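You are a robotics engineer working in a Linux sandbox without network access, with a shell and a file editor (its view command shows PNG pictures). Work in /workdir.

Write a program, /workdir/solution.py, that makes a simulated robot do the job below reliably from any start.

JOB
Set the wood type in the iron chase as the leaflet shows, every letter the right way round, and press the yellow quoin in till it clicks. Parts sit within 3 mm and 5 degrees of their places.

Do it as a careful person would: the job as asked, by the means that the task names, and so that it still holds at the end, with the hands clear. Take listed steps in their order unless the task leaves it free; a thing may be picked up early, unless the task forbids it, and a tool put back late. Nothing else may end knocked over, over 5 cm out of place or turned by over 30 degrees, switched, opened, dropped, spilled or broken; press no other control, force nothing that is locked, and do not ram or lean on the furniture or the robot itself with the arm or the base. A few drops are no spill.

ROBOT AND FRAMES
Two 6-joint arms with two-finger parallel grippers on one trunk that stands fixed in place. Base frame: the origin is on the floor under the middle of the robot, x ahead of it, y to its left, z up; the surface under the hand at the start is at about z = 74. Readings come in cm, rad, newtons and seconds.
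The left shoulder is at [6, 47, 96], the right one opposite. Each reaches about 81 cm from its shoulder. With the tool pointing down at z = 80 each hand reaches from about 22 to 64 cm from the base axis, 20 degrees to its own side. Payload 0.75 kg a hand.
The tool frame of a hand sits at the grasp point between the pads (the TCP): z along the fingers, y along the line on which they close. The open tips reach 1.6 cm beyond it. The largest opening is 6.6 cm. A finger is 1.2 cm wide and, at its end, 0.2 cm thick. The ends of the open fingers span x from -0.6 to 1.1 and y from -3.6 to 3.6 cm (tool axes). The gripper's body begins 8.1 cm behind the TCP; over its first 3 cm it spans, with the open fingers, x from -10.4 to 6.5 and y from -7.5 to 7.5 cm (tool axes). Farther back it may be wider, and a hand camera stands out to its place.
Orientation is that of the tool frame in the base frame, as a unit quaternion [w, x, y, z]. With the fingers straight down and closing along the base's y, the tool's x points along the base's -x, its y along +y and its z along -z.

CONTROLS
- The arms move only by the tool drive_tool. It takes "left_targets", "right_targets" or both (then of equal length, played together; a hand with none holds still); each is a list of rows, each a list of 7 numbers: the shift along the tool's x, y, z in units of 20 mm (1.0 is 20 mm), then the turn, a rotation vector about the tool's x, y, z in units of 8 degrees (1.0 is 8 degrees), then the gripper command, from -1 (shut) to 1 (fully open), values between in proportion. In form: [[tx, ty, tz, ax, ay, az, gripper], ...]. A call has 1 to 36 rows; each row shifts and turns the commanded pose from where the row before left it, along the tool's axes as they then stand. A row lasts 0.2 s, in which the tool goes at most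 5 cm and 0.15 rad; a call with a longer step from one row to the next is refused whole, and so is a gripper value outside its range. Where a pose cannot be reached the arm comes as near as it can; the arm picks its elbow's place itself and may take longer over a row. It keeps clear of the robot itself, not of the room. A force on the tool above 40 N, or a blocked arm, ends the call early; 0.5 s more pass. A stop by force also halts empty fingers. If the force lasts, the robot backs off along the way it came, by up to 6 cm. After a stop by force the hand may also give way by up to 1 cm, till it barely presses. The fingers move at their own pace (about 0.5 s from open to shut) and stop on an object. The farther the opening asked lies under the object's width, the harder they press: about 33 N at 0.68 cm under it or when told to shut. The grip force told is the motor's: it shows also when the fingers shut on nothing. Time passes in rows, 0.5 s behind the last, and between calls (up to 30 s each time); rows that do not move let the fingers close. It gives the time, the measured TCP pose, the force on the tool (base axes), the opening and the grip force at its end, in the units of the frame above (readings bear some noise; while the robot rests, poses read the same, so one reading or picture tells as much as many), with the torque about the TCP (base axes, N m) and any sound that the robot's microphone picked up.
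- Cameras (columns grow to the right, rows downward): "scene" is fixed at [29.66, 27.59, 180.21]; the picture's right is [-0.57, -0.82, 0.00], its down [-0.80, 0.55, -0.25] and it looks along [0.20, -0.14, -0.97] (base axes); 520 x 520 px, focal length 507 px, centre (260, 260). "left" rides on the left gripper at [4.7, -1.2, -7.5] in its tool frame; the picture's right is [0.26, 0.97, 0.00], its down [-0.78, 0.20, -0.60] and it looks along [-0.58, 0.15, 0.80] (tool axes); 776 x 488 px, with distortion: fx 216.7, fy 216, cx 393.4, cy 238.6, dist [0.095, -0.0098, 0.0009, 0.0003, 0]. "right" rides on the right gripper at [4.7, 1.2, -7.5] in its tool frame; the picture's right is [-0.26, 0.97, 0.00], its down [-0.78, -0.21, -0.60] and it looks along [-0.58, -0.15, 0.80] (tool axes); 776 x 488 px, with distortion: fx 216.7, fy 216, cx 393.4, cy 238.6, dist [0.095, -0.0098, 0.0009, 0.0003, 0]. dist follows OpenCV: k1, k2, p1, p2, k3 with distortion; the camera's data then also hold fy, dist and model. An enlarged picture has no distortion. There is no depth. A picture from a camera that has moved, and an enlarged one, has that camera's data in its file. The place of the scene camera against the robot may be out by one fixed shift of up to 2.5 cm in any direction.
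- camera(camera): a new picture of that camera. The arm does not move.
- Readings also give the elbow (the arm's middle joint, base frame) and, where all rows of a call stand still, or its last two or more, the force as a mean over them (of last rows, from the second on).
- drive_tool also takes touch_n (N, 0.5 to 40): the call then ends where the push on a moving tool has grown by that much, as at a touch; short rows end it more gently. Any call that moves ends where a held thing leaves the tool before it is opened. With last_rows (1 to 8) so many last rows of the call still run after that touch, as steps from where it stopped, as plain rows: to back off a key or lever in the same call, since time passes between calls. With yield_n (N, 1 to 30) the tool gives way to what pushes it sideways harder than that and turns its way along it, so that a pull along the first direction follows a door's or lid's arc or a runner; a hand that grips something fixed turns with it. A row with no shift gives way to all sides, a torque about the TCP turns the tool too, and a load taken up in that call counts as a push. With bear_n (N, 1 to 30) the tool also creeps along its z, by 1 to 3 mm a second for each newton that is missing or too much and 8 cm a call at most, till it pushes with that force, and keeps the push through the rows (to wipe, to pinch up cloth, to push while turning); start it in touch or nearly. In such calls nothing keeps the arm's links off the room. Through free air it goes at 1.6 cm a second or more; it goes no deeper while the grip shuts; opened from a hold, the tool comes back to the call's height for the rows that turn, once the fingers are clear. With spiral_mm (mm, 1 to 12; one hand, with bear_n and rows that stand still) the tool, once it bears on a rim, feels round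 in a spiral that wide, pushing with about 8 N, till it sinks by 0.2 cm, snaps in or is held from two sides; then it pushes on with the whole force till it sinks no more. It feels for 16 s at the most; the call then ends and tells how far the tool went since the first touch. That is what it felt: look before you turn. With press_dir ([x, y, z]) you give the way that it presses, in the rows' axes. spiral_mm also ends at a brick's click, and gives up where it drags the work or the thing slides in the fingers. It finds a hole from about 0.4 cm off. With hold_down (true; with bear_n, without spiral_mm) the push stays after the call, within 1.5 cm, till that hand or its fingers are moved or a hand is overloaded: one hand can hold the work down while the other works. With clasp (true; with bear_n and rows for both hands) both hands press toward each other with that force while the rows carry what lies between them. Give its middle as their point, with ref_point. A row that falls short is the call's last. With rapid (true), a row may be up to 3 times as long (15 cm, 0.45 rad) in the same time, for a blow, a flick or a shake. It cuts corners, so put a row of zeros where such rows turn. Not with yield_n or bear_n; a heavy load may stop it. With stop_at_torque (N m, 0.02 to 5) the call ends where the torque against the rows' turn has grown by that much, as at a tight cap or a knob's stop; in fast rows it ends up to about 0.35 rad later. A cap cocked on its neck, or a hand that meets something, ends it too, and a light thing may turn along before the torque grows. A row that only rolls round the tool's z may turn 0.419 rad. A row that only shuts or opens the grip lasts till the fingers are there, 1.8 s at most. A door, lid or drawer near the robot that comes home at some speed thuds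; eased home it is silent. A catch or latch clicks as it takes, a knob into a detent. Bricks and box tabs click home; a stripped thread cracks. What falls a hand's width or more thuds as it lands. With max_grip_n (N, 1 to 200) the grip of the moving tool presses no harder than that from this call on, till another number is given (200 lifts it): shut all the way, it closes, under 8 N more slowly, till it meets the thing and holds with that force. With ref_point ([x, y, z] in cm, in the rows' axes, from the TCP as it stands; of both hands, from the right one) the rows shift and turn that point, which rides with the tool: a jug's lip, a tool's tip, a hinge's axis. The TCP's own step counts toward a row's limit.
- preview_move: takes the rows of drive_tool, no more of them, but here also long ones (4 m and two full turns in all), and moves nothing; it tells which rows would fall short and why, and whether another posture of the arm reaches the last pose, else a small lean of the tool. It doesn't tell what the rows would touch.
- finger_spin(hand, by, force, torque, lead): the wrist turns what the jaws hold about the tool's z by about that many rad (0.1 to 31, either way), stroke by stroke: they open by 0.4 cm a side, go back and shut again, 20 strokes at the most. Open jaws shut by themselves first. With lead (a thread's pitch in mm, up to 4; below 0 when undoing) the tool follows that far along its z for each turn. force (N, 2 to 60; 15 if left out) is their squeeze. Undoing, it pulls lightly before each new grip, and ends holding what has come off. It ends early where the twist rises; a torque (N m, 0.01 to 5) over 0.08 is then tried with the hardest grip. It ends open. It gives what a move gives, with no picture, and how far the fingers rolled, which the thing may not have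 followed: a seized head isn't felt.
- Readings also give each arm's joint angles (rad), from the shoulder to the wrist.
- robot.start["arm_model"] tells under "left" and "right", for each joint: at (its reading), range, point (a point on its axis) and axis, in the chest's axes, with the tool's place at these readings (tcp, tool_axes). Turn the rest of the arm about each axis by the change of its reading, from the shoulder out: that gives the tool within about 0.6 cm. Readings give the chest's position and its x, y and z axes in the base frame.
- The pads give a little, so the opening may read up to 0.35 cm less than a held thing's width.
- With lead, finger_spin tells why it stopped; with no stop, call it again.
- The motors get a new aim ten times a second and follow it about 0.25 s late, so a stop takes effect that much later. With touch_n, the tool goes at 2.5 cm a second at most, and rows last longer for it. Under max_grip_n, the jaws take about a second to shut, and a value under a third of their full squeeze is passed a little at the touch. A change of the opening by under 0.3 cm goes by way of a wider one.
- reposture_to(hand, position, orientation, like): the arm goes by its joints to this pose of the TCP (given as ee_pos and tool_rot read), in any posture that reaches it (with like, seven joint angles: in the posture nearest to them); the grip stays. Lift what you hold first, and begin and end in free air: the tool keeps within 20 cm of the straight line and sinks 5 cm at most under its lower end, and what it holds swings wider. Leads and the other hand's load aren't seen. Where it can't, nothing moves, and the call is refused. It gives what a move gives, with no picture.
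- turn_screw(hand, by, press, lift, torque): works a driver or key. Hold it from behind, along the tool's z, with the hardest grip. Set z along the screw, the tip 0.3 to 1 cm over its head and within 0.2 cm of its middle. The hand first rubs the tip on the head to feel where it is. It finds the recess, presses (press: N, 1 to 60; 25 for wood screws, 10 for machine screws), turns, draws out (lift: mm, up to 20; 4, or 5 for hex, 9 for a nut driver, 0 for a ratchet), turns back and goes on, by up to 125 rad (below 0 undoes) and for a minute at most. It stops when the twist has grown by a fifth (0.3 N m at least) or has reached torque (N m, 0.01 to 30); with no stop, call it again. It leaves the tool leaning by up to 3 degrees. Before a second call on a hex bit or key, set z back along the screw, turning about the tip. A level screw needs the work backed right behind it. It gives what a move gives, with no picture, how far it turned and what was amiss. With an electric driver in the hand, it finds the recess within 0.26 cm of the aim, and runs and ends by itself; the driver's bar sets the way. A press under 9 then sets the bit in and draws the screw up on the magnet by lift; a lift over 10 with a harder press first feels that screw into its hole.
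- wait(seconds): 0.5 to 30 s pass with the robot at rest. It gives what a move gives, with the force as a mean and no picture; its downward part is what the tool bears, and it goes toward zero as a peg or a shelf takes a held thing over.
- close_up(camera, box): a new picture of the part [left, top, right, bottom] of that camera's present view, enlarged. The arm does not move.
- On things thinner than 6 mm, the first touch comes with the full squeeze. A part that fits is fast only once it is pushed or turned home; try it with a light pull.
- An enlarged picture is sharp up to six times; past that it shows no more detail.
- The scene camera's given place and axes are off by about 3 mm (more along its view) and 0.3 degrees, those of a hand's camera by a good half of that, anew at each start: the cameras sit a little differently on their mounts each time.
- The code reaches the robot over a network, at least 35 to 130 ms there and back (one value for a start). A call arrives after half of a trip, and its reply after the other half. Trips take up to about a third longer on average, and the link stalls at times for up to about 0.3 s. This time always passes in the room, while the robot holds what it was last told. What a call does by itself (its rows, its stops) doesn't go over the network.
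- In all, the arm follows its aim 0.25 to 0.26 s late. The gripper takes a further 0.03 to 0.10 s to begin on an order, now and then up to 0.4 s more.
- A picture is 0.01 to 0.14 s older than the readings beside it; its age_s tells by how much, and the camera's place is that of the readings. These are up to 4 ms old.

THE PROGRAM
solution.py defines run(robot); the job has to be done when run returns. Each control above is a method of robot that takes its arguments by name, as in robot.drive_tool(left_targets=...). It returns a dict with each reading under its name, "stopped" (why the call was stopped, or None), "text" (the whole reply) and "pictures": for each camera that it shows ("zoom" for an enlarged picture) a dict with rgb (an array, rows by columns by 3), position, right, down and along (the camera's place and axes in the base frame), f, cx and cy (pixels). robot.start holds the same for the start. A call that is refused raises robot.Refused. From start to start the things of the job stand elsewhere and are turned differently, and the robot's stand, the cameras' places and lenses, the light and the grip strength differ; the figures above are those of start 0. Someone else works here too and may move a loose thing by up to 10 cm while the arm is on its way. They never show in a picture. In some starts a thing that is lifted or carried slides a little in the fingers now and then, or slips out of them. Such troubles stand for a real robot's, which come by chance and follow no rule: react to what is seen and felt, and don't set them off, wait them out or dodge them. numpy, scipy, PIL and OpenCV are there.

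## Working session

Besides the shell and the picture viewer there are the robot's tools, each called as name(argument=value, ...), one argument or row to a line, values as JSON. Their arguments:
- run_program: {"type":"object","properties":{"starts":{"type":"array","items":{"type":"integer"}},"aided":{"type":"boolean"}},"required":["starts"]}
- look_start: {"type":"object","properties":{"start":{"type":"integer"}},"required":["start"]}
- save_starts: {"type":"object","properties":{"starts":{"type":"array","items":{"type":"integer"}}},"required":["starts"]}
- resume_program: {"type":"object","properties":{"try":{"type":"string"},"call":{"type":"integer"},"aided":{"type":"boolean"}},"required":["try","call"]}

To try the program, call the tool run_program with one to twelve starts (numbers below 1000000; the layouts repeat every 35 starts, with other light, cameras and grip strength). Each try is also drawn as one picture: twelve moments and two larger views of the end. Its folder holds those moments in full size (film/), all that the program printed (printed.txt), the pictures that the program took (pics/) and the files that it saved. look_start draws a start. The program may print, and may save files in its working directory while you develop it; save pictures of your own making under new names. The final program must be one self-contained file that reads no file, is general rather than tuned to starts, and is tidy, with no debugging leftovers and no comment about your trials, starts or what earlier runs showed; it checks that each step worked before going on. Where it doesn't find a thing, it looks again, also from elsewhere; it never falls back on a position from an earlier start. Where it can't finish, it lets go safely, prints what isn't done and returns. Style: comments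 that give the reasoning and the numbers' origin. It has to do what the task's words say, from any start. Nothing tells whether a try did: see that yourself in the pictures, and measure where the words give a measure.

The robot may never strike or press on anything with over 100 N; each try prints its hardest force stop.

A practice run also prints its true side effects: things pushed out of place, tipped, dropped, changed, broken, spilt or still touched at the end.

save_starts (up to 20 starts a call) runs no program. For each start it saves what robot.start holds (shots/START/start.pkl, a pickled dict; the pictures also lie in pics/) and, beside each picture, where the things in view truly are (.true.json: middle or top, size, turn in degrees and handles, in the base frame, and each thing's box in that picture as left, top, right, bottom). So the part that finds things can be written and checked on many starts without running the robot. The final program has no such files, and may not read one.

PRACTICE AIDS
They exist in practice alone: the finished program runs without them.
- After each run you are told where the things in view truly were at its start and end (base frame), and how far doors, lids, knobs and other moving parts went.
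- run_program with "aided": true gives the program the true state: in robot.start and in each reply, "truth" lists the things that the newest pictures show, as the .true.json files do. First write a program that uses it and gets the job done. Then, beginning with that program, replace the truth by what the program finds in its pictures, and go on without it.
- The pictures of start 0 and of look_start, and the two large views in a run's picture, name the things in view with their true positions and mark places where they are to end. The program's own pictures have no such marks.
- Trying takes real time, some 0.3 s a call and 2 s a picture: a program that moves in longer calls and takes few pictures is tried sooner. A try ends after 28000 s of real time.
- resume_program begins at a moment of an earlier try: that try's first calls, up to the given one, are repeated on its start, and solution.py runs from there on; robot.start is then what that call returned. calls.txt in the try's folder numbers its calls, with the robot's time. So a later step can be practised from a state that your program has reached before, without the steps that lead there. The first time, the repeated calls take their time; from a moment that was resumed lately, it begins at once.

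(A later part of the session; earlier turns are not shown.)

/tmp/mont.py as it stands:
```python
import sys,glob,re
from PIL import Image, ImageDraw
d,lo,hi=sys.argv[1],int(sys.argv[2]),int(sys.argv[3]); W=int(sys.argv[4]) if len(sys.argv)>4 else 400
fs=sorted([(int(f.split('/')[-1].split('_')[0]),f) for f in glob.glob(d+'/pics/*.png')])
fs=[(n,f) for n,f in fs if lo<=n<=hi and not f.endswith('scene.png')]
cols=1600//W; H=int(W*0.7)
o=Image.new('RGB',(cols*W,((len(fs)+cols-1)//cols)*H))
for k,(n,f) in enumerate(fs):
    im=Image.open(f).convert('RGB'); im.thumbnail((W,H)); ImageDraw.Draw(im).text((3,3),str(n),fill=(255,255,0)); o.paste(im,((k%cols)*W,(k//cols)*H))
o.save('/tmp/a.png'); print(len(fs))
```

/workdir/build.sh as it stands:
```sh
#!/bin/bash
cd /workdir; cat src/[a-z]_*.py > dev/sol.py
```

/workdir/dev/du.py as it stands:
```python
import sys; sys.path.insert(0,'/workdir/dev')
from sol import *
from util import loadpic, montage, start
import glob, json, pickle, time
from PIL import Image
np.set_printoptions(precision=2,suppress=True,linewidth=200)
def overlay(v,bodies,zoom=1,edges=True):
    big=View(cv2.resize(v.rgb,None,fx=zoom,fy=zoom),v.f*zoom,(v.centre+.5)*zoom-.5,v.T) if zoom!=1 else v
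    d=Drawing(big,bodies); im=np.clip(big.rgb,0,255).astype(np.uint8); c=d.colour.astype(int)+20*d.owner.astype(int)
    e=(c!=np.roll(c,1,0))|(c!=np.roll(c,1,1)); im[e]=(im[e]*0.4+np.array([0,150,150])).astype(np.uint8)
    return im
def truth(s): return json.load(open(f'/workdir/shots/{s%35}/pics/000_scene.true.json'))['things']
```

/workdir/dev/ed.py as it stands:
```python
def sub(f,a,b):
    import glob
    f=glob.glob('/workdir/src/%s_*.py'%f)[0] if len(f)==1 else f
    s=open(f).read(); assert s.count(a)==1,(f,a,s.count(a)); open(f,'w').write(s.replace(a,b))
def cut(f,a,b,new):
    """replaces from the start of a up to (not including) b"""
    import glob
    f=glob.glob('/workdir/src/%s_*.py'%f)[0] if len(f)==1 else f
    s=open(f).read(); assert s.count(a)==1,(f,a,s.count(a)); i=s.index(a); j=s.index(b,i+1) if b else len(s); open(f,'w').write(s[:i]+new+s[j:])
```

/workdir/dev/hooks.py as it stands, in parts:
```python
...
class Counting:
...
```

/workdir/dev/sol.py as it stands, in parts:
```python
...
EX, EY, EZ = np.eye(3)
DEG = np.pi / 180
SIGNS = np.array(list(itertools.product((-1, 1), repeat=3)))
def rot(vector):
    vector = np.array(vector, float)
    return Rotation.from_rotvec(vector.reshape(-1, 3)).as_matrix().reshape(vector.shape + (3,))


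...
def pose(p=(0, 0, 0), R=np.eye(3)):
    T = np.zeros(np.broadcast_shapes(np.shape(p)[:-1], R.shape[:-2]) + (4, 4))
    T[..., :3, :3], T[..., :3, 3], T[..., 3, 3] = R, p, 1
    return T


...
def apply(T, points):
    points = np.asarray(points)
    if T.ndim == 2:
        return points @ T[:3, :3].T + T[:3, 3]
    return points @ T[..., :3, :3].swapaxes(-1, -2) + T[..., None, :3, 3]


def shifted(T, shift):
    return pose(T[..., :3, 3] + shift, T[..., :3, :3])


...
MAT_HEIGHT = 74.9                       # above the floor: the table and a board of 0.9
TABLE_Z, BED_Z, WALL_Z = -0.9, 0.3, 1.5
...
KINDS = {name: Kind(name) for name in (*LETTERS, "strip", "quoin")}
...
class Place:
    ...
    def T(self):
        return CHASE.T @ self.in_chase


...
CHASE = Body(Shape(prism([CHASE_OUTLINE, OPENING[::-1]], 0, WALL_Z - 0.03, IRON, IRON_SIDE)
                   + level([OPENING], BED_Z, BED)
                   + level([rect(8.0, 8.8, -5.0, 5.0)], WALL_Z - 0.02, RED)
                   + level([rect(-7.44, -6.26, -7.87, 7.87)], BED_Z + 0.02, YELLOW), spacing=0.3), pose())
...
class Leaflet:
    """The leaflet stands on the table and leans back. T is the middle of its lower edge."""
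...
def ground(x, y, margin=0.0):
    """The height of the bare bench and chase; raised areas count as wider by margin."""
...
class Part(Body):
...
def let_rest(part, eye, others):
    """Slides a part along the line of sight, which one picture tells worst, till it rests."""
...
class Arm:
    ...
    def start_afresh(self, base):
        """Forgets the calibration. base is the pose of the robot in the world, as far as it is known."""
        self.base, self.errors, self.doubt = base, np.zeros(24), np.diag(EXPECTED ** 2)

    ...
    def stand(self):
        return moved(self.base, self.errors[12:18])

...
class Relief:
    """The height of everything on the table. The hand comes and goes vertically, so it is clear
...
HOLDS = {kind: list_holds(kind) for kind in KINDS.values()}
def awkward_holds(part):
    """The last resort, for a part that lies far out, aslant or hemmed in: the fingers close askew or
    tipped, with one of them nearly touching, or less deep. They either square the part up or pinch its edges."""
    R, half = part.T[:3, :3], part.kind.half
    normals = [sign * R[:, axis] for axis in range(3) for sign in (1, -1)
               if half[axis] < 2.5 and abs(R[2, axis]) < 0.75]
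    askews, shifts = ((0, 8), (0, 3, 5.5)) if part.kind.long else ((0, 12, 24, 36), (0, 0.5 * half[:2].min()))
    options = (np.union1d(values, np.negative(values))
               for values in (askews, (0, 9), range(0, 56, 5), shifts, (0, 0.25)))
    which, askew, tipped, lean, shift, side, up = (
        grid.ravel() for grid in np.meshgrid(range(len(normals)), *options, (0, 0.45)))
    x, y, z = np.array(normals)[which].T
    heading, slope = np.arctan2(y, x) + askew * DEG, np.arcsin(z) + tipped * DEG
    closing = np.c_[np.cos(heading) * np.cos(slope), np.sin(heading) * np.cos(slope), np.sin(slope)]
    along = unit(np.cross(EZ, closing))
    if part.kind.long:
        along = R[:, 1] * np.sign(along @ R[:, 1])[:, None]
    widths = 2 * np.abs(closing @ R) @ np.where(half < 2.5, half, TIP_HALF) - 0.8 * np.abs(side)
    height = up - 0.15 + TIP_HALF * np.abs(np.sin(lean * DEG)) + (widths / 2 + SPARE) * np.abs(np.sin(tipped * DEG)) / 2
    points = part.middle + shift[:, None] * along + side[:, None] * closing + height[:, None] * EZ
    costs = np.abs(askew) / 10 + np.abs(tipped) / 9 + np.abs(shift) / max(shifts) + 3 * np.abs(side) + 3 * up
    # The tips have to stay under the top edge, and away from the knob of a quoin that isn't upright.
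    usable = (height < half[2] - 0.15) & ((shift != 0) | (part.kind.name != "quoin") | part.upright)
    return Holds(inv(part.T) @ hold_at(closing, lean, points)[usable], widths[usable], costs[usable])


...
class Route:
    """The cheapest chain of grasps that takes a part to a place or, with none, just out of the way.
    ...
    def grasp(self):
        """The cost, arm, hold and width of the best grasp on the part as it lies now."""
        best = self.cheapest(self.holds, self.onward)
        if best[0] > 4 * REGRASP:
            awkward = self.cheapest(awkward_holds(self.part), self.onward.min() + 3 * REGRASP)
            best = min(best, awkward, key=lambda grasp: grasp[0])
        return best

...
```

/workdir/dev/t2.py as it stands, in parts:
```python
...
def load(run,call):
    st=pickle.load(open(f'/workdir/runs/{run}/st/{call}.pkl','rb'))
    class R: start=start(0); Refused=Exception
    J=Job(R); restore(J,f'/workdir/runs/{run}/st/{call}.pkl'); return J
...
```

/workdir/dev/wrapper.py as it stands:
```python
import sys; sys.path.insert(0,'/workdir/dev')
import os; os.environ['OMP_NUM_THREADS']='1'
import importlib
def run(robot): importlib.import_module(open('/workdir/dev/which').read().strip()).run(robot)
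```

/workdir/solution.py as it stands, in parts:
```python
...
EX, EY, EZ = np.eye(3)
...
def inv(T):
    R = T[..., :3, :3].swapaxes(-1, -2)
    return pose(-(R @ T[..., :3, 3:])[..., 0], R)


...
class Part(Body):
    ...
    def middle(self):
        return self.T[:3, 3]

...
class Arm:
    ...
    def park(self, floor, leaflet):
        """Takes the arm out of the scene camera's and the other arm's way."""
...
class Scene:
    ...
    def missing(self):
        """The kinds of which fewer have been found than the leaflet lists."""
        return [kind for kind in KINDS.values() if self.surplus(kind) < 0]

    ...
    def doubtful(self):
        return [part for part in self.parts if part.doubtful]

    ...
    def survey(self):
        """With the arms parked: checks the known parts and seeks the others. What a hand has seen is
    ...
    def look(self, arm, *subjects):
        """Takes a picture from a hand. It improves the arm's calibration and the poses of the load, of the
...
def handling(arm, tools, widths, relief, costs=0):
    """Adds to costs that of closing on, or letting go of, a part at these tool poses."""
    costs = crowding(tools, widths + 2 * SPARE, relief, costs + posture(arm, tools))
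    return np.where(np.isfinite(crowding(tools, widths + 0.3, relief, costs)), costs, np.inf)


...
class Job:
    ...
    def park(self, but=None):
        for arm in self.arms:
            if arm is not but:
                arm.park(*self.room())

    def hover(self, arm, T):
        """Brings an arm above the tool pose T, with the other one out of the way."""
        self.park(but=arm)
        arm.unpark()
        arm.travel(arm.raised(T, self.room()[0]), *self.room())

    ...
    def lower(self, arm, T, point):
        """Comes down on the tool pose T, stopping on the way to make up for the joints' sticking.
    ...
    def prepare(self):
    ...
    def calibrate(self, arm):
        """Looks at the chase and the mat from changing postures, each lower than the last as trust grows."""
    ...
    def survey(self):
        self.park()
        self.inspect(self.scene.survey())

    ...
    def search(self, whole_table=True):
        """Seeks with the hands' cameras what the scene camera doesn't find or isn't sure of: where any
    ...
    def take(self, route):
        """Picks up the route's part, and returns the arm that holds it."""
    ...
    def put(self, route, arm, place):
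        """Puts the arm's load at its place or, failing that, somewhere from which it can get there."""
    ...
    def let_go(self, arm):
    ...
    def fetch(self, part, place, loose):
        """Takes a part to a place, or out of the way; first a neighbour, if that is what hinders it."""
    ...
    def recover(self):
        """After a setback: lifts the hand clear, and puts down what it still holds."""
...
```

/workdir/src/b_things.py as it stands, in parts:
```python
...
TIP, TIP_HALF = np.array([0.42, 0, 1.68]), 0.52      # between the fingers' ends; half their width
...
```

View /workdir/runs/047_start265/film.png

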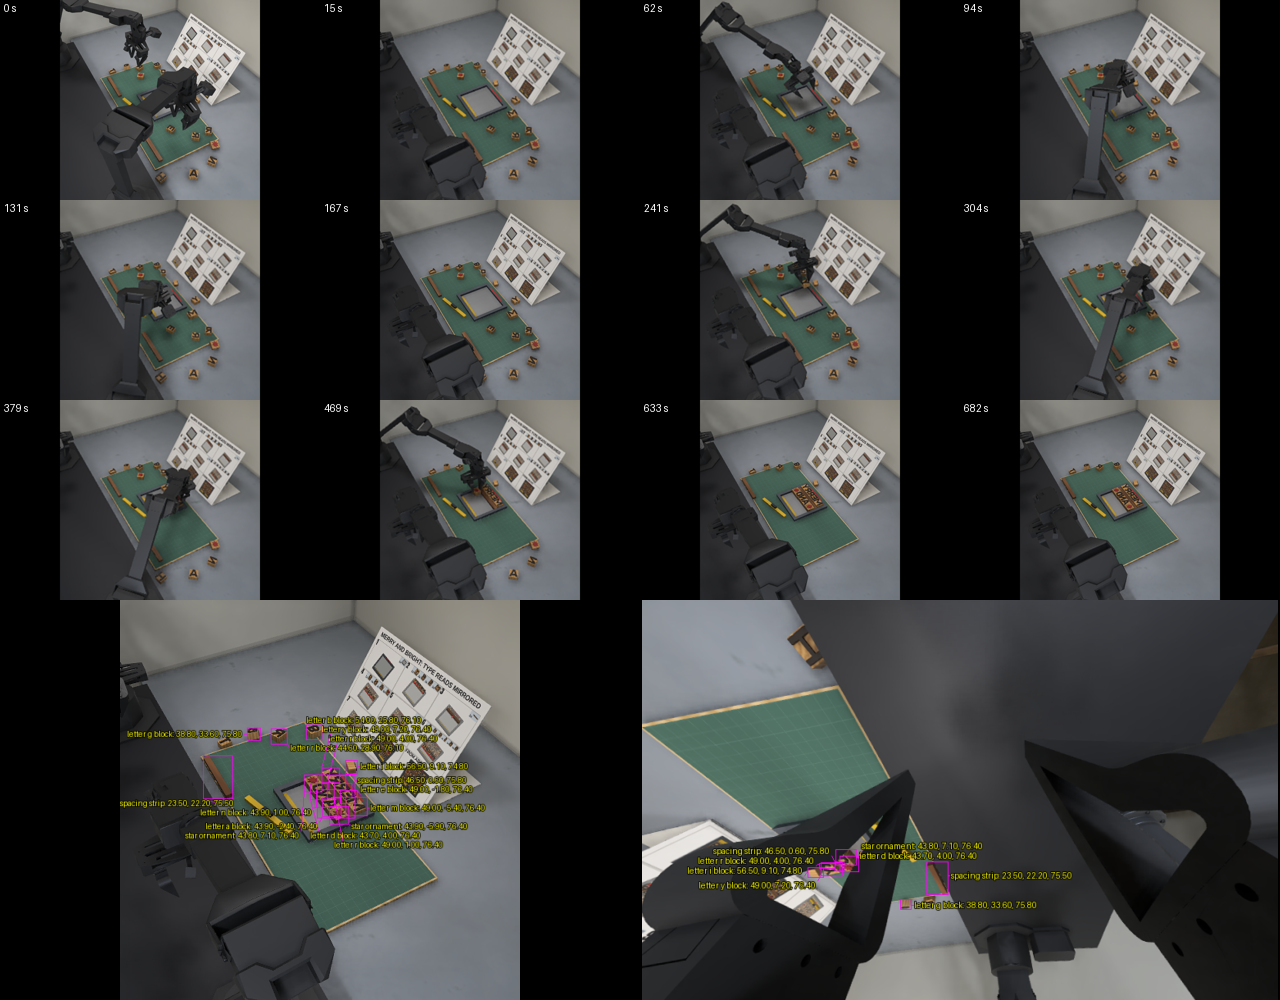

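```bash
cd /workdir; sed -n 280,308p runs/047_start265/calls.txt | tr '\n' ';'; python3 /tmp/mont.py runs/047_start265 333 377 400; cat dev/x6.py; cat dev/hooks.py
```

```text
280 563.4 s drive_tool;281 565.1 s drive_tool;282 566.1 s drive_tool;283 567.1 s drive_tool;284 568.8 s drive_tool;285 568.8 s close_up;286 574.0 s drive_tool;287 574.1 s close_up;288 575.3 s drive_tool;289 577.7 s drive_tool;290 578.7 s drive_tool;291 581.0 s drive_tool;292 581.0 s close_up;293 589.1 s drive_tool;294 590.3 s drive_tool;295 590.4 s close_up;296 591.9 s drive_tool;297 593.5 s drive_tool;298 595.1 s drive_tool;299 597.3 s drive_tool;300 598.7 s drive_tool;301 599.7 s drive_tool;302 600.9 s drive_tool;303 602.1 s drive_tool;304 603.7 s drive_tool;305 603.8 s close_up;306 608.0 s drive_tool;307 610.8 s drive_tool;308 613.4 s drive_tool;14
from hooks import *
import x2
def before_avoid(R,spots): R._n=0 if R.to_come is None else np.isfinite(R.to_come).sum()
def after_avoid(r,R,spots):
    if len(spots): log('  AVOID',[tuple(np.round(s[:2],1).tolist()) for s in spots],R._n,'->',0 if R.to_come is None else np.isfinite(R.to_come).sum())
wrap(Route,'avoid',after_avoid,before_avoid)
wrap(Scene,'detect',lambda r,S,v,c,hand=():hand and log('  detect missing',[k.name for k in S.missing()],'doubt',[ps(p) for p in S.doubtful()],'leads',len(S.leads)))
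run=x2.run
from du import *
import sol, os
T0=time.time()
LOG=open('log.txt','w',buffering=1) if '/runs/' in os.getcwd() else sys.stdout
def log(*a): print('%4.0f'%(time.time()-T0),*a,file=LOG)
N=[0]
def wrap(cls,name,after=None,before=None):
    f=getattr(cls,name); static=isinstance(cls.__dict__.get(name),staticmethod)
    def g(*a,**k):
        if before: before(*a,**k)
        r=f(*a,**k)
        if after: after(r,*a,**k)
        return r
    setattr(cls,name,staticmethod(g) if static else g)
def ps(p): return '%s(%.2f %.2f %.2f y%.1f t%.1f%s)'%(p.kind.name[:2],*p.middle,np.arctan2(p.T[1,0],p.T[0,0])/DEG,np.arccos(np.clip(p.T[2,2],-1,1))/DEG,'' if p.flat else '~')
def after_look(r,S,arm,*subj):
    v,ok=r; hand=arm.bodies()[:2]; N[0]+=1; subj=[p for p in subj if p is not CHASE]
    sl=arm.camera_slopes(); sp=np.sqrt(np.diag(sl@arm.doubt@sl.T))
    d=offset(v.T,arm._exp)
    log('look',N[0],arm.name[0],'ok' if ok else 'NO','%.2f/%d %.2f/%d'%tuple(LAST[0]),'ch',np.r_[CHASE.T[:2,3],rotvec(CHASE.T[:3,:3])[2]/DEG],'corr %.2f %.2f'%(length(d[:3]),length(d[3:])/DEG),*['%s %.2f%s'%(ps(p),p.seen,'' if p in S.parts else ' LOST') for p in list(subj)+[arm.load]*(arm.load is not None)])
    os.makedirs('ov',exist_ok=True); Image.fromarray(overlay(v,S.bodies()+hand)).save('ov/%03d.jpg'%N[0],quality=80)
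def after_photo(v,arm): arm._exp=v.T.copy()
LAST=[(0,0,0,0)]
_fit=sol.fit
def fit2(view,bodies,freedom,reaches,carried=(),axes=np.eye(3)):
    r=_fit(view,bodies,freedom,reaches,carried,axes)
    if view in freedom: LAST[0]=(*r[0].get(BENCH,(0,0)),*r[0].get(CHASE,(0,0)))
    return r
sol.fit=fit2
wrap(Scene,'look',after_look); wrap(Arm,'photograph',after_photo)
wrap(Scene,'find_chase',lambda r,S,*a:log('chase',None if r is None else (inv(r)[:3,3],rotvec(r[:3,:3])/DEG),LAST[0]))
wrap(Scene,'survey',lambda r,S:log('survey',len(S.parts),'missing',[k.name for k in S.missing()],' '.join('%s:%d/%d'%(p.kind.name[:2],p.match*100,p.seen*100) for p in S.parts)) or log('  poses',*map(ps,S.parts)))
wrap(Scene,'forget',lambda r,S,p:log('FORGET',ps(p),p.seen))
wrap(Scene,'find_fingers',lambda r,S,a,v:log('fingers',a.errors[18:21]))
def lean(T): return np.arccos(-T[2,2])/DEG
def tr(name,fmt=lambda *a,**k:''):
    f=getattr(Job,name)
    def g(J,*a,**k):
        log('>',name,fmt(J,*a,**k),'#%d'%CALLS[0])
        try: return f(J,*a,**k)
        except (Setback,Stuck) as e:
            if not hasattr(e,'told'): e.told=1; log('!!',type(e).__name__,e,'#%d'%CALLS[0]); EVENTS.append(str(e)[:60])
            raise
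    setattr(Job,name,g)
CALLS=[0]; EVENTS=[]
class Counting:
    def __init__(s,r): s.r=r; s.start=r.start; s.Refused=r.Refused
    def __getattr__(s,n):
        f=getattr(s.r,n)
        def g(**k):
            r=f(**k); CALLS[0]+=1
            for l in r['text'].split('\n'):
                if any(w in l.lower() for w in ('sound','click','thud','heard')): log('SOUND',l); EVENTS.append(l[:40])
            return r
        return g
tr('take',lambda J,r:ps(r.part)); tr('put',lambda J,r,a,p:p and p.kind.name); tr('recover'); tr('push',lambda J,p,t,w,at:(ps(p),at)); tr('lock'); tr('search'); tr('inspect',lambda J,p:[x.kind.name for x in p]); tr('put_back'); tr('calibrate',lambda J,a:a.name); tr('fetch',lambda J,p,pl,l:(p.kind.name,bool(pl)))
wrap(Job,'lower',lambda r,J,a,T,p:log('  lower',a.name[0],'lean %.0f elbow %.2f'%(lean(T),a.q[2]),r))
wrap(Arm,'grip',lambda r,a,o:log('  grip %.2f gap %.2f'%(o,a.gap)))
def after_slide(r,a,T,stride=0,force=NO_FORCE,free=True,**k):
    if not free:
        p=a.seat[:3,3] if a.load is not None else TIP
        log('  slide',force,apply(a.tool,p),'miss',apply(a.tool,p)-apply(T,p),offset(a.tool,T)[3:]/DEG)
wrap(Arm,'slide',after_slide)
def after_load(r,S,v,a,o):
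    d=offset(a.seat,a._seat); log('  seat',d[:3],d[3:]/DEG,'y %.2f'%a.seat[1,3])
wrap(Scene,'follow_load',after_load,lambda S,v,a,o:setattr(a,'_seat',a.seat))
wrap(Route,'grasp',lambda r,R:log('  grasp cost %.1f'%r[0],r[1].name[0],'w',r[3],'tip',apply(r[2],TIP),'lean %.0f'%lean(R.part.T@r[2])))
wrap(Route,'way_down',lambda r,R,a,f:log('  way',f,r and len(r),r and r[0][0][:3,3],r and r[-1][0][:3,3]))
def save(J,f='job.pkl'):
    st={'arms':[{k:v for k,v in vars(a).items() if k not in ('robot','reply')} for a in J.arms],'parts':[(p.kind.name,p.T,p.flat,p.match) for p in J.scene.parts],'eye':J.scene.eye,'leaflet':J.scene.leaflet.T,'side':J.side,'chase':CHASE.T,'calls':CALLS[0]}
    for a in st['arms']: a['load']=None
    pickle.dump(st,open(f,'wb'))
def restore(J,f):
    st=pickle.load(open(f,'rb'))
    for a,d in zip(J.arms,st['arms']): vars(a).update(d)
    for k,T,fl,m in st['parts']: p=Part(KINDS[k],T); p.flat=fl; p.match=m; J.scene.parts.append(p)
    J.scene.eye=st['eye']; J.scene.leaflet=Leaflet(st['leaflet']); J.side=st['side']; CHASE.T=st.get('chase',pose()); CALLS[0]=st['calls']
    J.order=sorted(PLACES, key=lambda place: (place.step, -J.side * place.T[1, 3]))
def snap(J):
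    if not J.order: return
    os.makedirs('st',exist_ok=True); save(J,'st/%d.pkl'%CALLS[0])
wrap(Job,'advance',before=snap)
JL=open('joints.txt','w',buffering=1) if '/runs/' in os.getcwd() else sys.stdout
def before_follow(a,path,force=NO_FORCE,free=True,**k): a._q0=a.q.copy()
def after_follow(r,a,path,force=NO_FORCE,free=True,**k):
    if length(force)>3: log('  press',force,apply(a.tool,TIP),a.reply[a.name+'_wrist_force'])
    I=lambda v:np.int32(np.round(np.array(v)*1000)); aim=joints_for(a.shoulder,a.ordered)
    print('#%d'%CALLS[0],a.name[0],'F' if free else 'c','q',a.q,'d',I(path[-1]-a._q0),'res',I(a.q-path[-1]),'q-aim',I(a.q-aim),'sag',I(a.lag[:,0]),'w',I(a.lag[:,1]),file=JL)
    DATA.append((a.name,free,np.array(force),a._q0,np.array(path),a.q.copy(),aim,a.load is not None,a.reply[a.name+'_wrist_force']))
DATA=[]
wrap(Arm,'follow',after_follow,before_follow)
import atexit
if '/runs/' in os.getcwd(): atexit.register(lambda:pickle.dump(DATA,open('moves.pkl','wb')))
```

View /tmp/a.png

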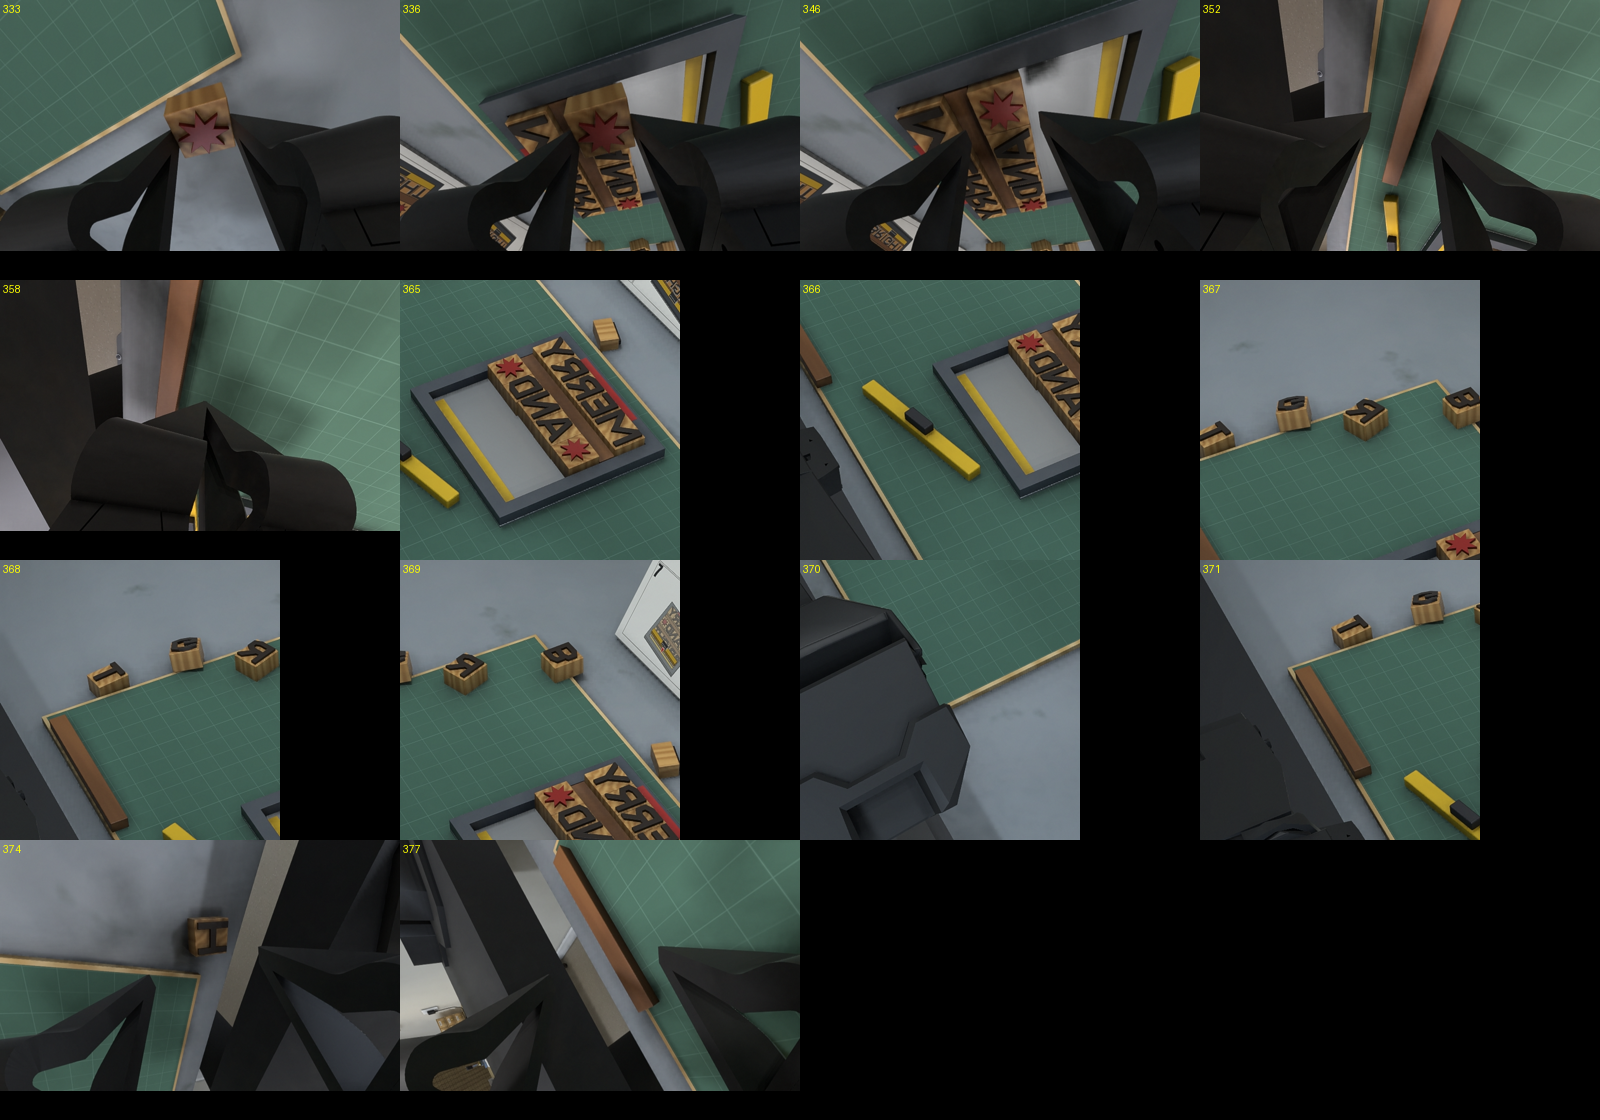

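```bash
cd /workdir; cat dev/x2.py; cat dev/fake.py | head -40; ls -d runs/04[345]*/ ; ls runs/044_start9/st | head -3; nproc; cat dev/du.py | head -20
```

```text
from hooks import *
import random
wrap(Scene,'reread',lambda r,S,v,p,o:r is not p and log('REREAD',ps(p),p.seen,'->',ps(r),r.seen))
def final(J):
    log('FINAL',' '.join('%s%s'%(pl.kind.name[:2],'-' if p is None else '(%.2f %.2f %.1f)'%(*p.step_from(pl.T)[:2],p.step_from(pl.T)[5]/DEG)) for pl,p in J.assign()))
    print('calls',CALLS[0],'rounds',RN[0],'cpu %.0f'%time.process_time(),'chase',np.r_[CHASE.T[:2,3],rotvec(CHASE.T[:3,:3])[2]/DEG],[e for e in EVENTS if 'heard' in e])
wrap(Job,'report',lambda r,J:final(J))
RN=[0]; wrap(Job,'advance',before=lambda J:RN.__setitem__(0,RN[0]+1))
def inject(seed,n):
    rnd=random.Random(seed); when=set(rnd.sample(range(1,20),n)); count=[0]; follow=Arm.follow; take=Job.take; armed=[False]
    def take2(J,r):
        a=take(J,r); count[0]+=1; armed[0]=count[0] in when; return a
    def follow2(a,path,*k,**kw):
        if armed[0] and a.load is not None and len(path)>4:
            armed[0]=False; cut=len(path) if rnd.random()<.4 else rnd.randint(len(path)//3,len(path))
            follow(a,path[:cut]); a.bodies(); log('INJECT drop',ps(a.load)); a.grip(a.gap+1); a.grip(0); raise Setback('injected drop of '+a.load.kind.name)
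        return follow(a,path,*k,**kw)
    Job.take=take2; Arm.follow=follow2
def run(robot):
    cfg=json.load(open('/workdir/dev/cfg.json')); sol.ROUNDS=cfg.get('n',70); s=int(os.getcwd().split('start')[-1])
    if s in cfg.get('drop',[]): inject(s,cfg.get('drops',3))
    sol.run(Counting(robot))
from hooks import *
class Fake:
    """replays scene pictures of a run: zooms are pieced together from the recorded ones"""
    def __init__(s,d,lo=0,hi=None,which=-1):
        sc=[f for f in sorted(glob.glob(d+'/pics/*scene.png')) if hi is None or int(f.split('/')[-1][:3])<=hi]
        s.plain=loadpic(sc[which]); s.n=0
        s.tiles=[q for f in sorted(glob.glob(d+'/pics/*zoom.png')) if lo<=int(f.split('/')[-1][:3])<=(hi or 9999) for q in [loadpic(f)] if q['position'][2]>140]
        s.tiles.sort(key=lambda q:q['f'])
    def camera(s,camera): return {'pictures':{'scene':s.plain}}
    def close_up(s,camera,box):
        s.n+=1; k=520/(box[2]-box[0]); P=dict(s.plain); P['f']=s.plain['f']*k; P['cx']=(s.plain['cx']-box[0])*k; P['cy']=(s.plain['cy']-box[1])*k
        v=View.of(P); rays=np.dstack([*np.meshgrid((np.arange(520)-v.centre[0])/v.f,(np.arange(520)-v.centre[1])/v.f),np.ones((520,520))]); W=apply(v.T,rays*100)
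        out=None
        for q in [s.plain]+s.tiles:
            u=View.of(q); im=sample(u.rgb,u.pixels(W)); out=im if out is None else np.where(u.shows(W,0)[...,None],im,out)
        P['rgb']=np.uint8(np.clip(out,0,255)); return {'pictures':{'zoom':P}}
if __name__=='__main__':
    for d in sys.argv[1:]:
        R=Fake(d); S=Scene(R); S.find_chase(); log0=[]
        S.survey(); print(R.n)
runs/043_start104/
runs/043_start134/
runs/043_start222/
runs/043_start232/
runs/043_start238/
runs/043_start240/
runs/043_start246/
runs/043_start247/
runs/043_start248/
runs/043_start249/
runs/044_start17/
runs/044_start239/
runs/044_start240/
runs/044_start9/
runs/045_start239/
runs/045_start240/
104.pkl
106.pkl
123.pkl
2
import sys; sys.path.insert(0,'/workdir/dev')
from sol import *
from util import loadpic, montage, start
import glob, json, pickle, time
from PIL import Image
np.set_printoptions(precision=2,suppress=True,linewidth=200)
def overlay(v,bodies,zoom=1,edges=True):
    big=View(cv2.resize(v.rgb,None,fx=zoom,fy=zoom),v.f*zoom,(v.centre+.5)*zoom-.5,v.T) if zoom!=1 else v
    d=Drawing(big,bodies); im=np.clip(big.rgb,0,255).astype(np.uint8); c=d.colour.astype(int)+20*d.owner.astype(int)
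    e=(c!=np.roll(c,1,0))|(c!=np.roll(c,1,1)); im[e]=(im[e]*0.4+np.array([0,150,150])).astype(np.uint8)
    return im
def truth(s): return json.load(open(f'/workdir/shots/{s%35}/pics/000_scene.true.json'))['things']
```

```bash
cd /workdir/dev; cat > r1.py <<'E'
from du import *
import sol
class R:
    class Refused(Exception): pass
    start=pickle.load(open('/workdir/shots/9/start.pkl','rb'))
def setup(cx,cy):
    arms=[Arm(R,'left'),Arm(R,'right')]
    for a in arms: a.start_afresh(pose((-cx,-cy,-MAT_HEIGHT))); a.parked=True
    CHASE.T=pose()
    return arms,Leaflet(pose((24,0,TABLE_Z)))
def lying(kind,x,y,yaw):
    p=Part(kind,pose((x,y,3),rot(EZ*yaw*DEG)))
    if kind.long:
        p.T=shifted(p.T,-EZ*2); let_rest(p,np.array([x,y,200.]),[])
    else:
        z=max(ground(*c[:2]) for c in apply(p.T,SIGNS*kind.half*0.5)); p.T[2,3]=z+kind.half[2]
    return p
def cost(arms,relief,p):
    r=Route.__new__(Route); r.arms,r.part,r.relief,r.berth,r.tried=arms,p,relief,None,[]
    r.central,r.holds=HOLDS[p.kind]; r.onward=np.zeros((2,len(r.holds.T)))
    return r.grasp()
if __name__=='__main__':
    cx,cy=43,0.5
    arms,lf=setup(cx,cy); relief=Relief([],lf)
    for name,yaws in (('strip',(0,15,-15)),('quoin',(0,)),('M',(0,45,90)),('I',(0,90))):
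      for yaw in yaws:
        print(name,yaw); t=time.time()
        for x in (21.3,22.5,23.5,24.5,25.5):
            print('  x',x,' '.join('%5.1f'%cost(arms,relief,lying(KINDS[name],x-cx,y-cy,yaw))[0] for y in (0,10,22,35,45)),flush=True)
        print('  t %.1f'%((time.time()-t)/25))
E
timeout 570 python3 r1.py
```

```text
strip 0
  x 21.3   inf   inf   inf   inf   inf
  x 22.5   inf   inf   inf   inf   inf
  x 23.5  13.4  13.4  13.4  13.2   inf
  x 24.5  11.4  11.4  11.4  11.4  11.4
  x 25.5  10.5  10.5  10.5  10.5  10.5
  t 0.1
strip 15
  x 21.3  13.6  13.6  13.6  13.6  13.7
  x 22.5  12.3  12.3  12.3  12.3  12.3
  x 23.5   2.4   2.4   2.4   2.6   2.7
  x 24.5   1.5   1.5   1.5   1.6   1.5
  x 25.5   1.1   1.1   1.1   1.1   1.1
  t 0.0
strip -15
  x 21.3  13.6  13.6  13.5  13.6  13.6
  x 22.5  12.3  12.3  12.3  12.3  12.3
  x 23.5   2.4  11.5   2.4   2.7   2.7
  x 24.5   1.5   1.5   1.5   1.6   1.5
  x 25.5   1.1   1.1   1.1   1.1   1.1
  t 0.0
quoin 0
  x 21.3   0.7   0.7   0.7   0.7   0.9
  x 22.5   0.5   0.5   0.5   0.7   0.7
  x 23.5   0.5   0.5   0.5   0.7   0.7
  x 24.5   0.5   0.5   0.5   0.6   0.5
  x 25.5   0.5   0.5   0.5   0.6   0.5
  t 0.0
M 0
  x 21.3   0.7   0.7   0.7   0.7   0.9
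  x 22.5   0.5   0.5   0.5   0.7   0.7
  x 23.5   0.5   0.5   0.5   0.7   0.7
  x 24.5   0.5   0.5   0.5   0.5   0.5
  x 25.5   0.5   0.5   0.5   0.5   0.5
  t 0.0
M 45
  x 21.3   2.0   2.0   2.0   2.0   2.0
  x 22.5   1.1   1.1   1.1   1.1   1.1
  x 23.5   0.7   0.7   0.7   0.7   0.7
  x 24.5   0.7   0.7   0.7   0.7   0.7
  x 25.5   0.5   0.5   0.5   0.5   0.5
  t 0.0
M 90
  x 21.3   0.7   0.7   0.7   0.7   0.9
  x 22.5   0.5   0.5   0.5   0.7   0.7
  x 23.5   0.5   0.5   0.5   0.7   0.7
  x 24.5   0.5   0.5   0.5   0.5   0.5
  x 25.5   0.5   0.5   0.5   0.5   0.5
  t 0.0
I 0
  x 21.3   0.7   0.7   0.7   0.7   0.9
  x 22.5   0.5   0.5   0.5   0.7   0.7
  x 23.5   0.5   0.5   0.5   0.7   0.7
  x 24.5   0.5   0.5   0.5   0.5   0.5
  x 25.5   0.5   0.5   0.5   0.5   0.5
  t 0.0
I 90
  x 21.3   0.7   0.7   0.7   0.7   0.9
  x 22.5   0.5   0.5   0.5   0.7   0.7
  x 23.5   0.5   0.5   0.5   0.7   0.7
  x 24.5   0.5   0.5   0.5   0.5   0.5
  x 25.5   0.5   0.5   0.5   0.5   0.5
  t 0.0
```

```bash
cd /workdir/dev; python3 - <<'E'
from ed import *
sub('h','''    askews, shifts = ((0, 8), (0, 3, 5.5)) if part.kind.long else ((0, 12, 24, 36), (0, 0.5 * half[:2].min()))
    options = (np.union1d(values, np.negative(values))
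               for values in (askews, (0, 9), range(0, 56, 5), shifts, (0, 0.25)))
''','''    askews, shifts = ((0, 8, 16, 24), (0, 3, 5.5)) if part.kind.long else ((0, 12, 24, 36), (0, 0.5 * half[:2].min()))
    options = (np.union1d(values, np.negative(values))
               for values in (askews, (0, 9, 18), range(0, 56, 5), shifts, (0, 0.25)))
''')
E
../build.sh; cat > r2.py <<'E'
from r1 import *
cx,cy=43,0.5
arms,lf=setup(cx,cy); relief=Relief([],lf)
def desc(p):
    c,a,T,w=cost(arms,relief,p)
    if not np.isfinite(c): return '      inf              '
    X=p.T@T; tip=apply(T,TIP)
    return '%4.1f %s a%3.0f t%3.0f l%2.0f s%4.1f'%(c,a.name[0],np.arcsin(T[1,1])/DEG,np.arcsin(X[2,1])/DEG,np.arccos(-X[2,2])/DEG,tip[1])
for name,yaws in (('strip',(0,7,15)),):
  for yaw in yaws:
    print(name,yaw); t=time.time()
    for x in (20.5,21.3,22.5,23.5,24.5,25.5,26.5):
        print('  x',x,' | '.join(desc(lying(KINDS[name],x-cx,y-cy,yaw)) for y in (0,22,45)),flush=True)
    print('  t %.1f'%((time.time()-t)/21))
E
timeout 570 python3 r2.py
```

```text
strip 0
  x 20.5       inf               |       inf               |       inf              
  x 21.3       inf               |       inf               |       inf              
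  x 22.5 13.9 l a  0 t-18 l18 s 0.0 | 13.9 l a  0 t-18 l18 s-0.0 | 14.5 l a 24 t  9 l46 s 0.0
  x 23.5 12.6 l a  0 t-18 l18 s 0.0 | 12.6 l a  0 t-18 l18 s-0.0 | 12.6 l a  0 t-18 l18 s-0.0
  x 24.5 11.4 l a  0 t -9 l 9 s 0.0 | 11.4 l a  0 t -9 l 9 s-0.0 | 11.4 l a  0 t -9 l 9 s-0.0
  x 25.5 10.5 l a  0 t -9 l 9 s 0.0 | 10.5 l a  0 t -9 l 9 s-0.0 | 10.5 l a  0 t -9 l 9 s-0.0
  x 26.5  1.0 l a  0 t  0 l 0 s 0.0 |  1.0 l a  0 t  0 l 0 s 0.0 |  1.4 l a  0 t  0 l10 s 0.0
  t 0.2
strip 7
  x 20.5       inf               |       inf               |       inf              
  x 21.3 16.1 r a 24 t -0 l45 s-5.4 | 15.8 r a-24 t  0 l55 s-5.5 | 15.9 l a 24 t -9 l41 s-5.5
  x 22.5 13.6 r a 24 t  0 l45 s-3.0 | 13.6 l a 24 t  0 l45 s-3.0 | 13.6 l a 24 t  0 l45 s-3.0
  x 23.5 12.5 l a -0 t 18 l21 s-0.0 | 12.5 l a -0 t 18 l21 s-0.0 | 12.5 l a  0 t-18 l21 s 0.0
  x 24.5 11.3 r a -0 t -9 l22 s 0.0 | 11.3 l a -0 t -9 l22 s-0.0 | 11.3 l a -0 t -9 l22 s 0.0
  x 25.5  1.9 r a  0 t  0 l30 s-5.0 |  1.9 l a  0 t  0 l30 s-5.0 |  2.0 l a  0 t  0 l20 s-5.0
  x 26.5  0.9 r a  0 t  0 l20 s 0.0 |  0.9 l a  0 t  0 l20 s 0.0 |  0.9 l a  0 t  0 l20 s 0.0
  t 0.1
strip 15
  x 20.5 14.8 r a 24 t  0 l45 s-5.5 | 14.8 l a 24 t  0 l40 s-5.5 | 14.8 l a 24 t  0 l45 s-5.5
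  x 21.3 13.1 r a  1 t-18 l35 s-5.5 | 13.1 l a  1 t-18 l35 s-5.5 | 13.5 l a 16 t  0 l45 s-5.5
  x 22.5 12.3 r a  0 t -9 l36 s-5.5 | 12.3 l a  0 t -9 l36 s-5.5 | 12.3 l a  0 t -9 l36 s-5.5
  x 23.5  2.4 r a  0 t  0 l37 s-5.0 |  2.4 l a  0 t  0 l37 s-5.0 |  2.7 l a  0 t  0 l37 s-5.0
  x 24.5  1.5 r a  0 t  0 l30 s-5.0 |  1.5 l a  0 t  0 l30 s-5.0 |  1.5 l a  0 t  0 l30 s-5.0
  x 25.5  1.1 r a  0 t  0 l20 s-2.5 |  1.1 l a  0 t  0 l20 s-2.5 |  1.1 l a  0 t  0 l20 s-2.5
  x 26.5  0.7 r a  0 t  0 l20 s 0.0 |  0.7 l a  0 t  0 l20 s 0.0 |  0.7 l a  0 t  0 l20 s 0.0
  t 0.1
```

```bash
cd /workdir/dev; python3 - <<'E'
from ed import *
sub('h','''    askews, shifts = ((0, 8, 16, 24), (0, 3, 5.5)) if part.kind.long else ((0, 12, 24, 36), (0, 0.5 * half[:2].min()))
    options = (np.union1d(values, np.negative(values))
               for values in (askews, (0, 9, 18), range(0, 56, 5), shifts, (0, 0.25)))
''','''    askews, tips, shifts = (0, 12, 24, 36), (0, 9), (0, 0.5 * half[:2].min())
    if part.kind.long:
        # A bar has only one pair of faces to hold, and these may put the gripper's rail in the robot's stand.
        askews, tips, shifts = (0, 8, 20, 32), (0, 9, 18), (0, 3, 5.5)
    options = (np.union1d(values, np.negative(values)) for values in (askews, tips, range(0, 56, 5), shifts, (0, 0.25)))
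''')
E
../build.sh; cat > r2.py <<'E'
from r1 import *
def desc(p):
    c,a,T,w=cost(arms,relief,p)
    if not np.isfinite(c): return '      inf              '
    X=p.T@T; tip=apply(T,TIP)
    return '%4.1f %s a%3.0f t%3.0f l%2.0f s%4.1f'%(c,a.name[0],np.arcsin(T[1,1])/DEG,np.arcsin(X[2,1])/DEG,np.arccos(-X[2,2])/DEG,tip[1])
for cx,cy,xs in ((43,0.5,(20.5,21.3,22.5,23.5)),(48,0.5,(20.5,21.5,22.5,23.5,24.5,25.5,26.3,26.6))):
    arms,lf=setup(cx,cy); relief=Relief([],lf); print('chase',cx)
    for x in xs:
        print('  x',x,' | '.join(desc(lying(KINDS['strip'],x-cx,y-cy,0)) for y in (0,22,45)),flush=True)
E
timeout 570 python3 r2.py
```

```text
chase 43
  x 20.5       inf               |       inf               |       inf              
  x 21.3       inf               |       inf               | 17.7 l a-32 t -9 l55 s-0.1
  x 22.5 13.9 l a  0 t-18 l18 s 0.0 | 13.9 l a  0 t-18 l18 s-0.0 | 14.4 l a 32 t  0 l45 s-0.0
  x 23.5 12.6 l a  0 t-18 l18 s 0.0 | 12.6 l a  0 t-18 l18 s-0.0 | 12.6 l a  0 t-18 l18 s-0.0
chase 48
  x 20.5       inf               |       inf               |       inf              
  x 21.5 16.9 l a 32 t  9 l36 s-0.1 | 16.9 l a 32 t  9 l36 s-0.1 | 16.9 l a 32 t  9 l36 s-0.1
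  x 22.5 14.4 l a 32 t  0 l45 s 0.0 | 14.4 l a 32 t  0 l45 s-0.0 | 14.4 l a 32 t  0 l45 s-0.0
  x 23.5 12.6 l a  0 t-18 l18 s 0.0 | 12.6 l a  0 t-18 l18 s-0.0 | 12.6 l a  0 t-18 l18 s-0.0
  x 24.5 11.4 l a  0 t -9 l 9 s 0.0 | 11.4 l a  0 t -9 l 9 s-0.0 | 11.4 l a  0 t -9 l 9 s-0.0
  x 25.5 12.2 l a  0 t -9 l 9 s 0.0 | 12.2 l a  0 t -9 l 9 s-0.0 | 10.5 l a  0 t -9 l 9 s-0.0
  x 26.3 16.0 l a 30 t-18 l30 s-0.1 | 15.8 l a 19 t 18 l43 s 0.1 |  1.7 l a  0 t  0 l10 s-2.5
  x 26.6 15.9 l a 30 t-18 l30 s-0.1 | 15.2 l a 19 t 18 l43 s 0.1 |  1.1 l a  0 t  0 l10 s 0.0
```

```bash
cd /workdir/dev; cat > x9.py <<'E'
from hooks import *
import x6
def settle(J):
    for _ in range(4):
        if J.upset: J.recover()
        if J.scene.stale: J.survey()
        if (J.scene.missing() or J.scene.doubtful()): J.search(False)
        if not J.scene.stale: return
def run(robot):
    cfg=json.load(open('/workdir/dev/cfg.json')); J=Job(Counting(robot)); J.prepare(); J.survey()
    for a in J.arms: J.calibrate(a)
    settle(J)
    stand=J.arms[0].stand; cx=-stand[0,3]
    for n,x in enumerate(cfg['edge43'] if cx<45.5 else cfg['edge48']):
        side=(1,-1)[n%2]
        def strip():
            s=[p for p in J.scene.parts if p.kind.name=='strip']
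            return max(s,key=lambda p:side*p.middle[1])
        try:
            p=strip(); route=Route(J.arms,p,J.relief(p),None,[]); arm=J.take(route)
            relief=J.relief(p); best=None
            for h in np.arange(0.2,4,0.2):
                for y in (side*20,side*16,side*24,side*12):
                    X=pose((x-cx,y,ground(x-cx,y,0.5)+0.58+h))
                    for like in p.kind.likes+[l@rot(EY*np.pi/2) for l in p.kind.likes]:
                        T=X@pose(R=like)@inv(arm.seat)
                        if best is None and T[2,2]<-0.8 and np.isfinite(handling(arm,T[None],np.array([1.7]),relief))[0]: best=T,h
            if best is None: print(x,'no drop pose'); J.put(route,arm,None); continue
            J.hover(arm,best[0]); J.scene.look(arm); J.lower(arm,best[0],TIP); J.let_go(arm)
        except Setback as e:
            print(x,'setup setback',e); J.upset=True; settle(J); continue
        J.scene.stale=True; settle(J); J.tried={}; out=[]
        for k in range(7):
            if not any(p.kind.name=='strip' and p.middle[1]*side>0 for p in J.scene.parts): out.append('lost'); break
            p=strip(); where='(%.1f %.1f z%.1f yaw%.0f)'%(p.middle[0]+cx,p.middle[1],p.middle[2],(np.arctan2(p.T[1,1],p.T[0,1])/DEG)%180-90)
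            try:
                r=Route(J.arms,p,J.relief(p),None,J.tried.setdefault((None,p.kind),[])); c,a,T,w=r.grasp()
                where+=' c%.1f a%.0f t%.0f'%(c,np.arcsin(T[1,1])/DEG,np.arcsin((p.T@T)[2,1])/DEG)
                J.fetch(p,None,list(J.scene.parts)); out.append(where+' OK'); break
            except Setback as e:
                out.append(where+' '+str(e)[:28]); J.upset=True; settle(J)
            except Stuck as e:
                out.append(where+' STUCK'); break
        print(x,'h%.1f'%best[1],'; '.join(out))
        if not out[-1].endswith('OK'): break
    J.park()
E
python3 - <<'E'
import json
c=json.load(open('cfg.json')); c['edge43']=[23.5,23.2,22.9,23.8,23.0]; c['edge48']=[23.5,22.6,25.6,22.2,26.3]; json.dump(c,open('cfg.json','w')); print(c)
E
echo x9 > which; cp wrapper.py ../solution.py; python3 -c "import x9"
```

```text
{'n': 90, 'drop': [], 'drops': 0, 'mode': {'0': 'side', '1': 'side', '134': 'side', '2': 'over', '3': 'over', '5': 'over', '6': 'strip', '7': 'strip'}, 'folded': [240, 239], 'aside': [], 'edge43': [23.5, 23.2, 22.9, 23.8, 23.0], 'edge48': [23.5, 22.6, 25.6, 22.2, 26.3]}
```

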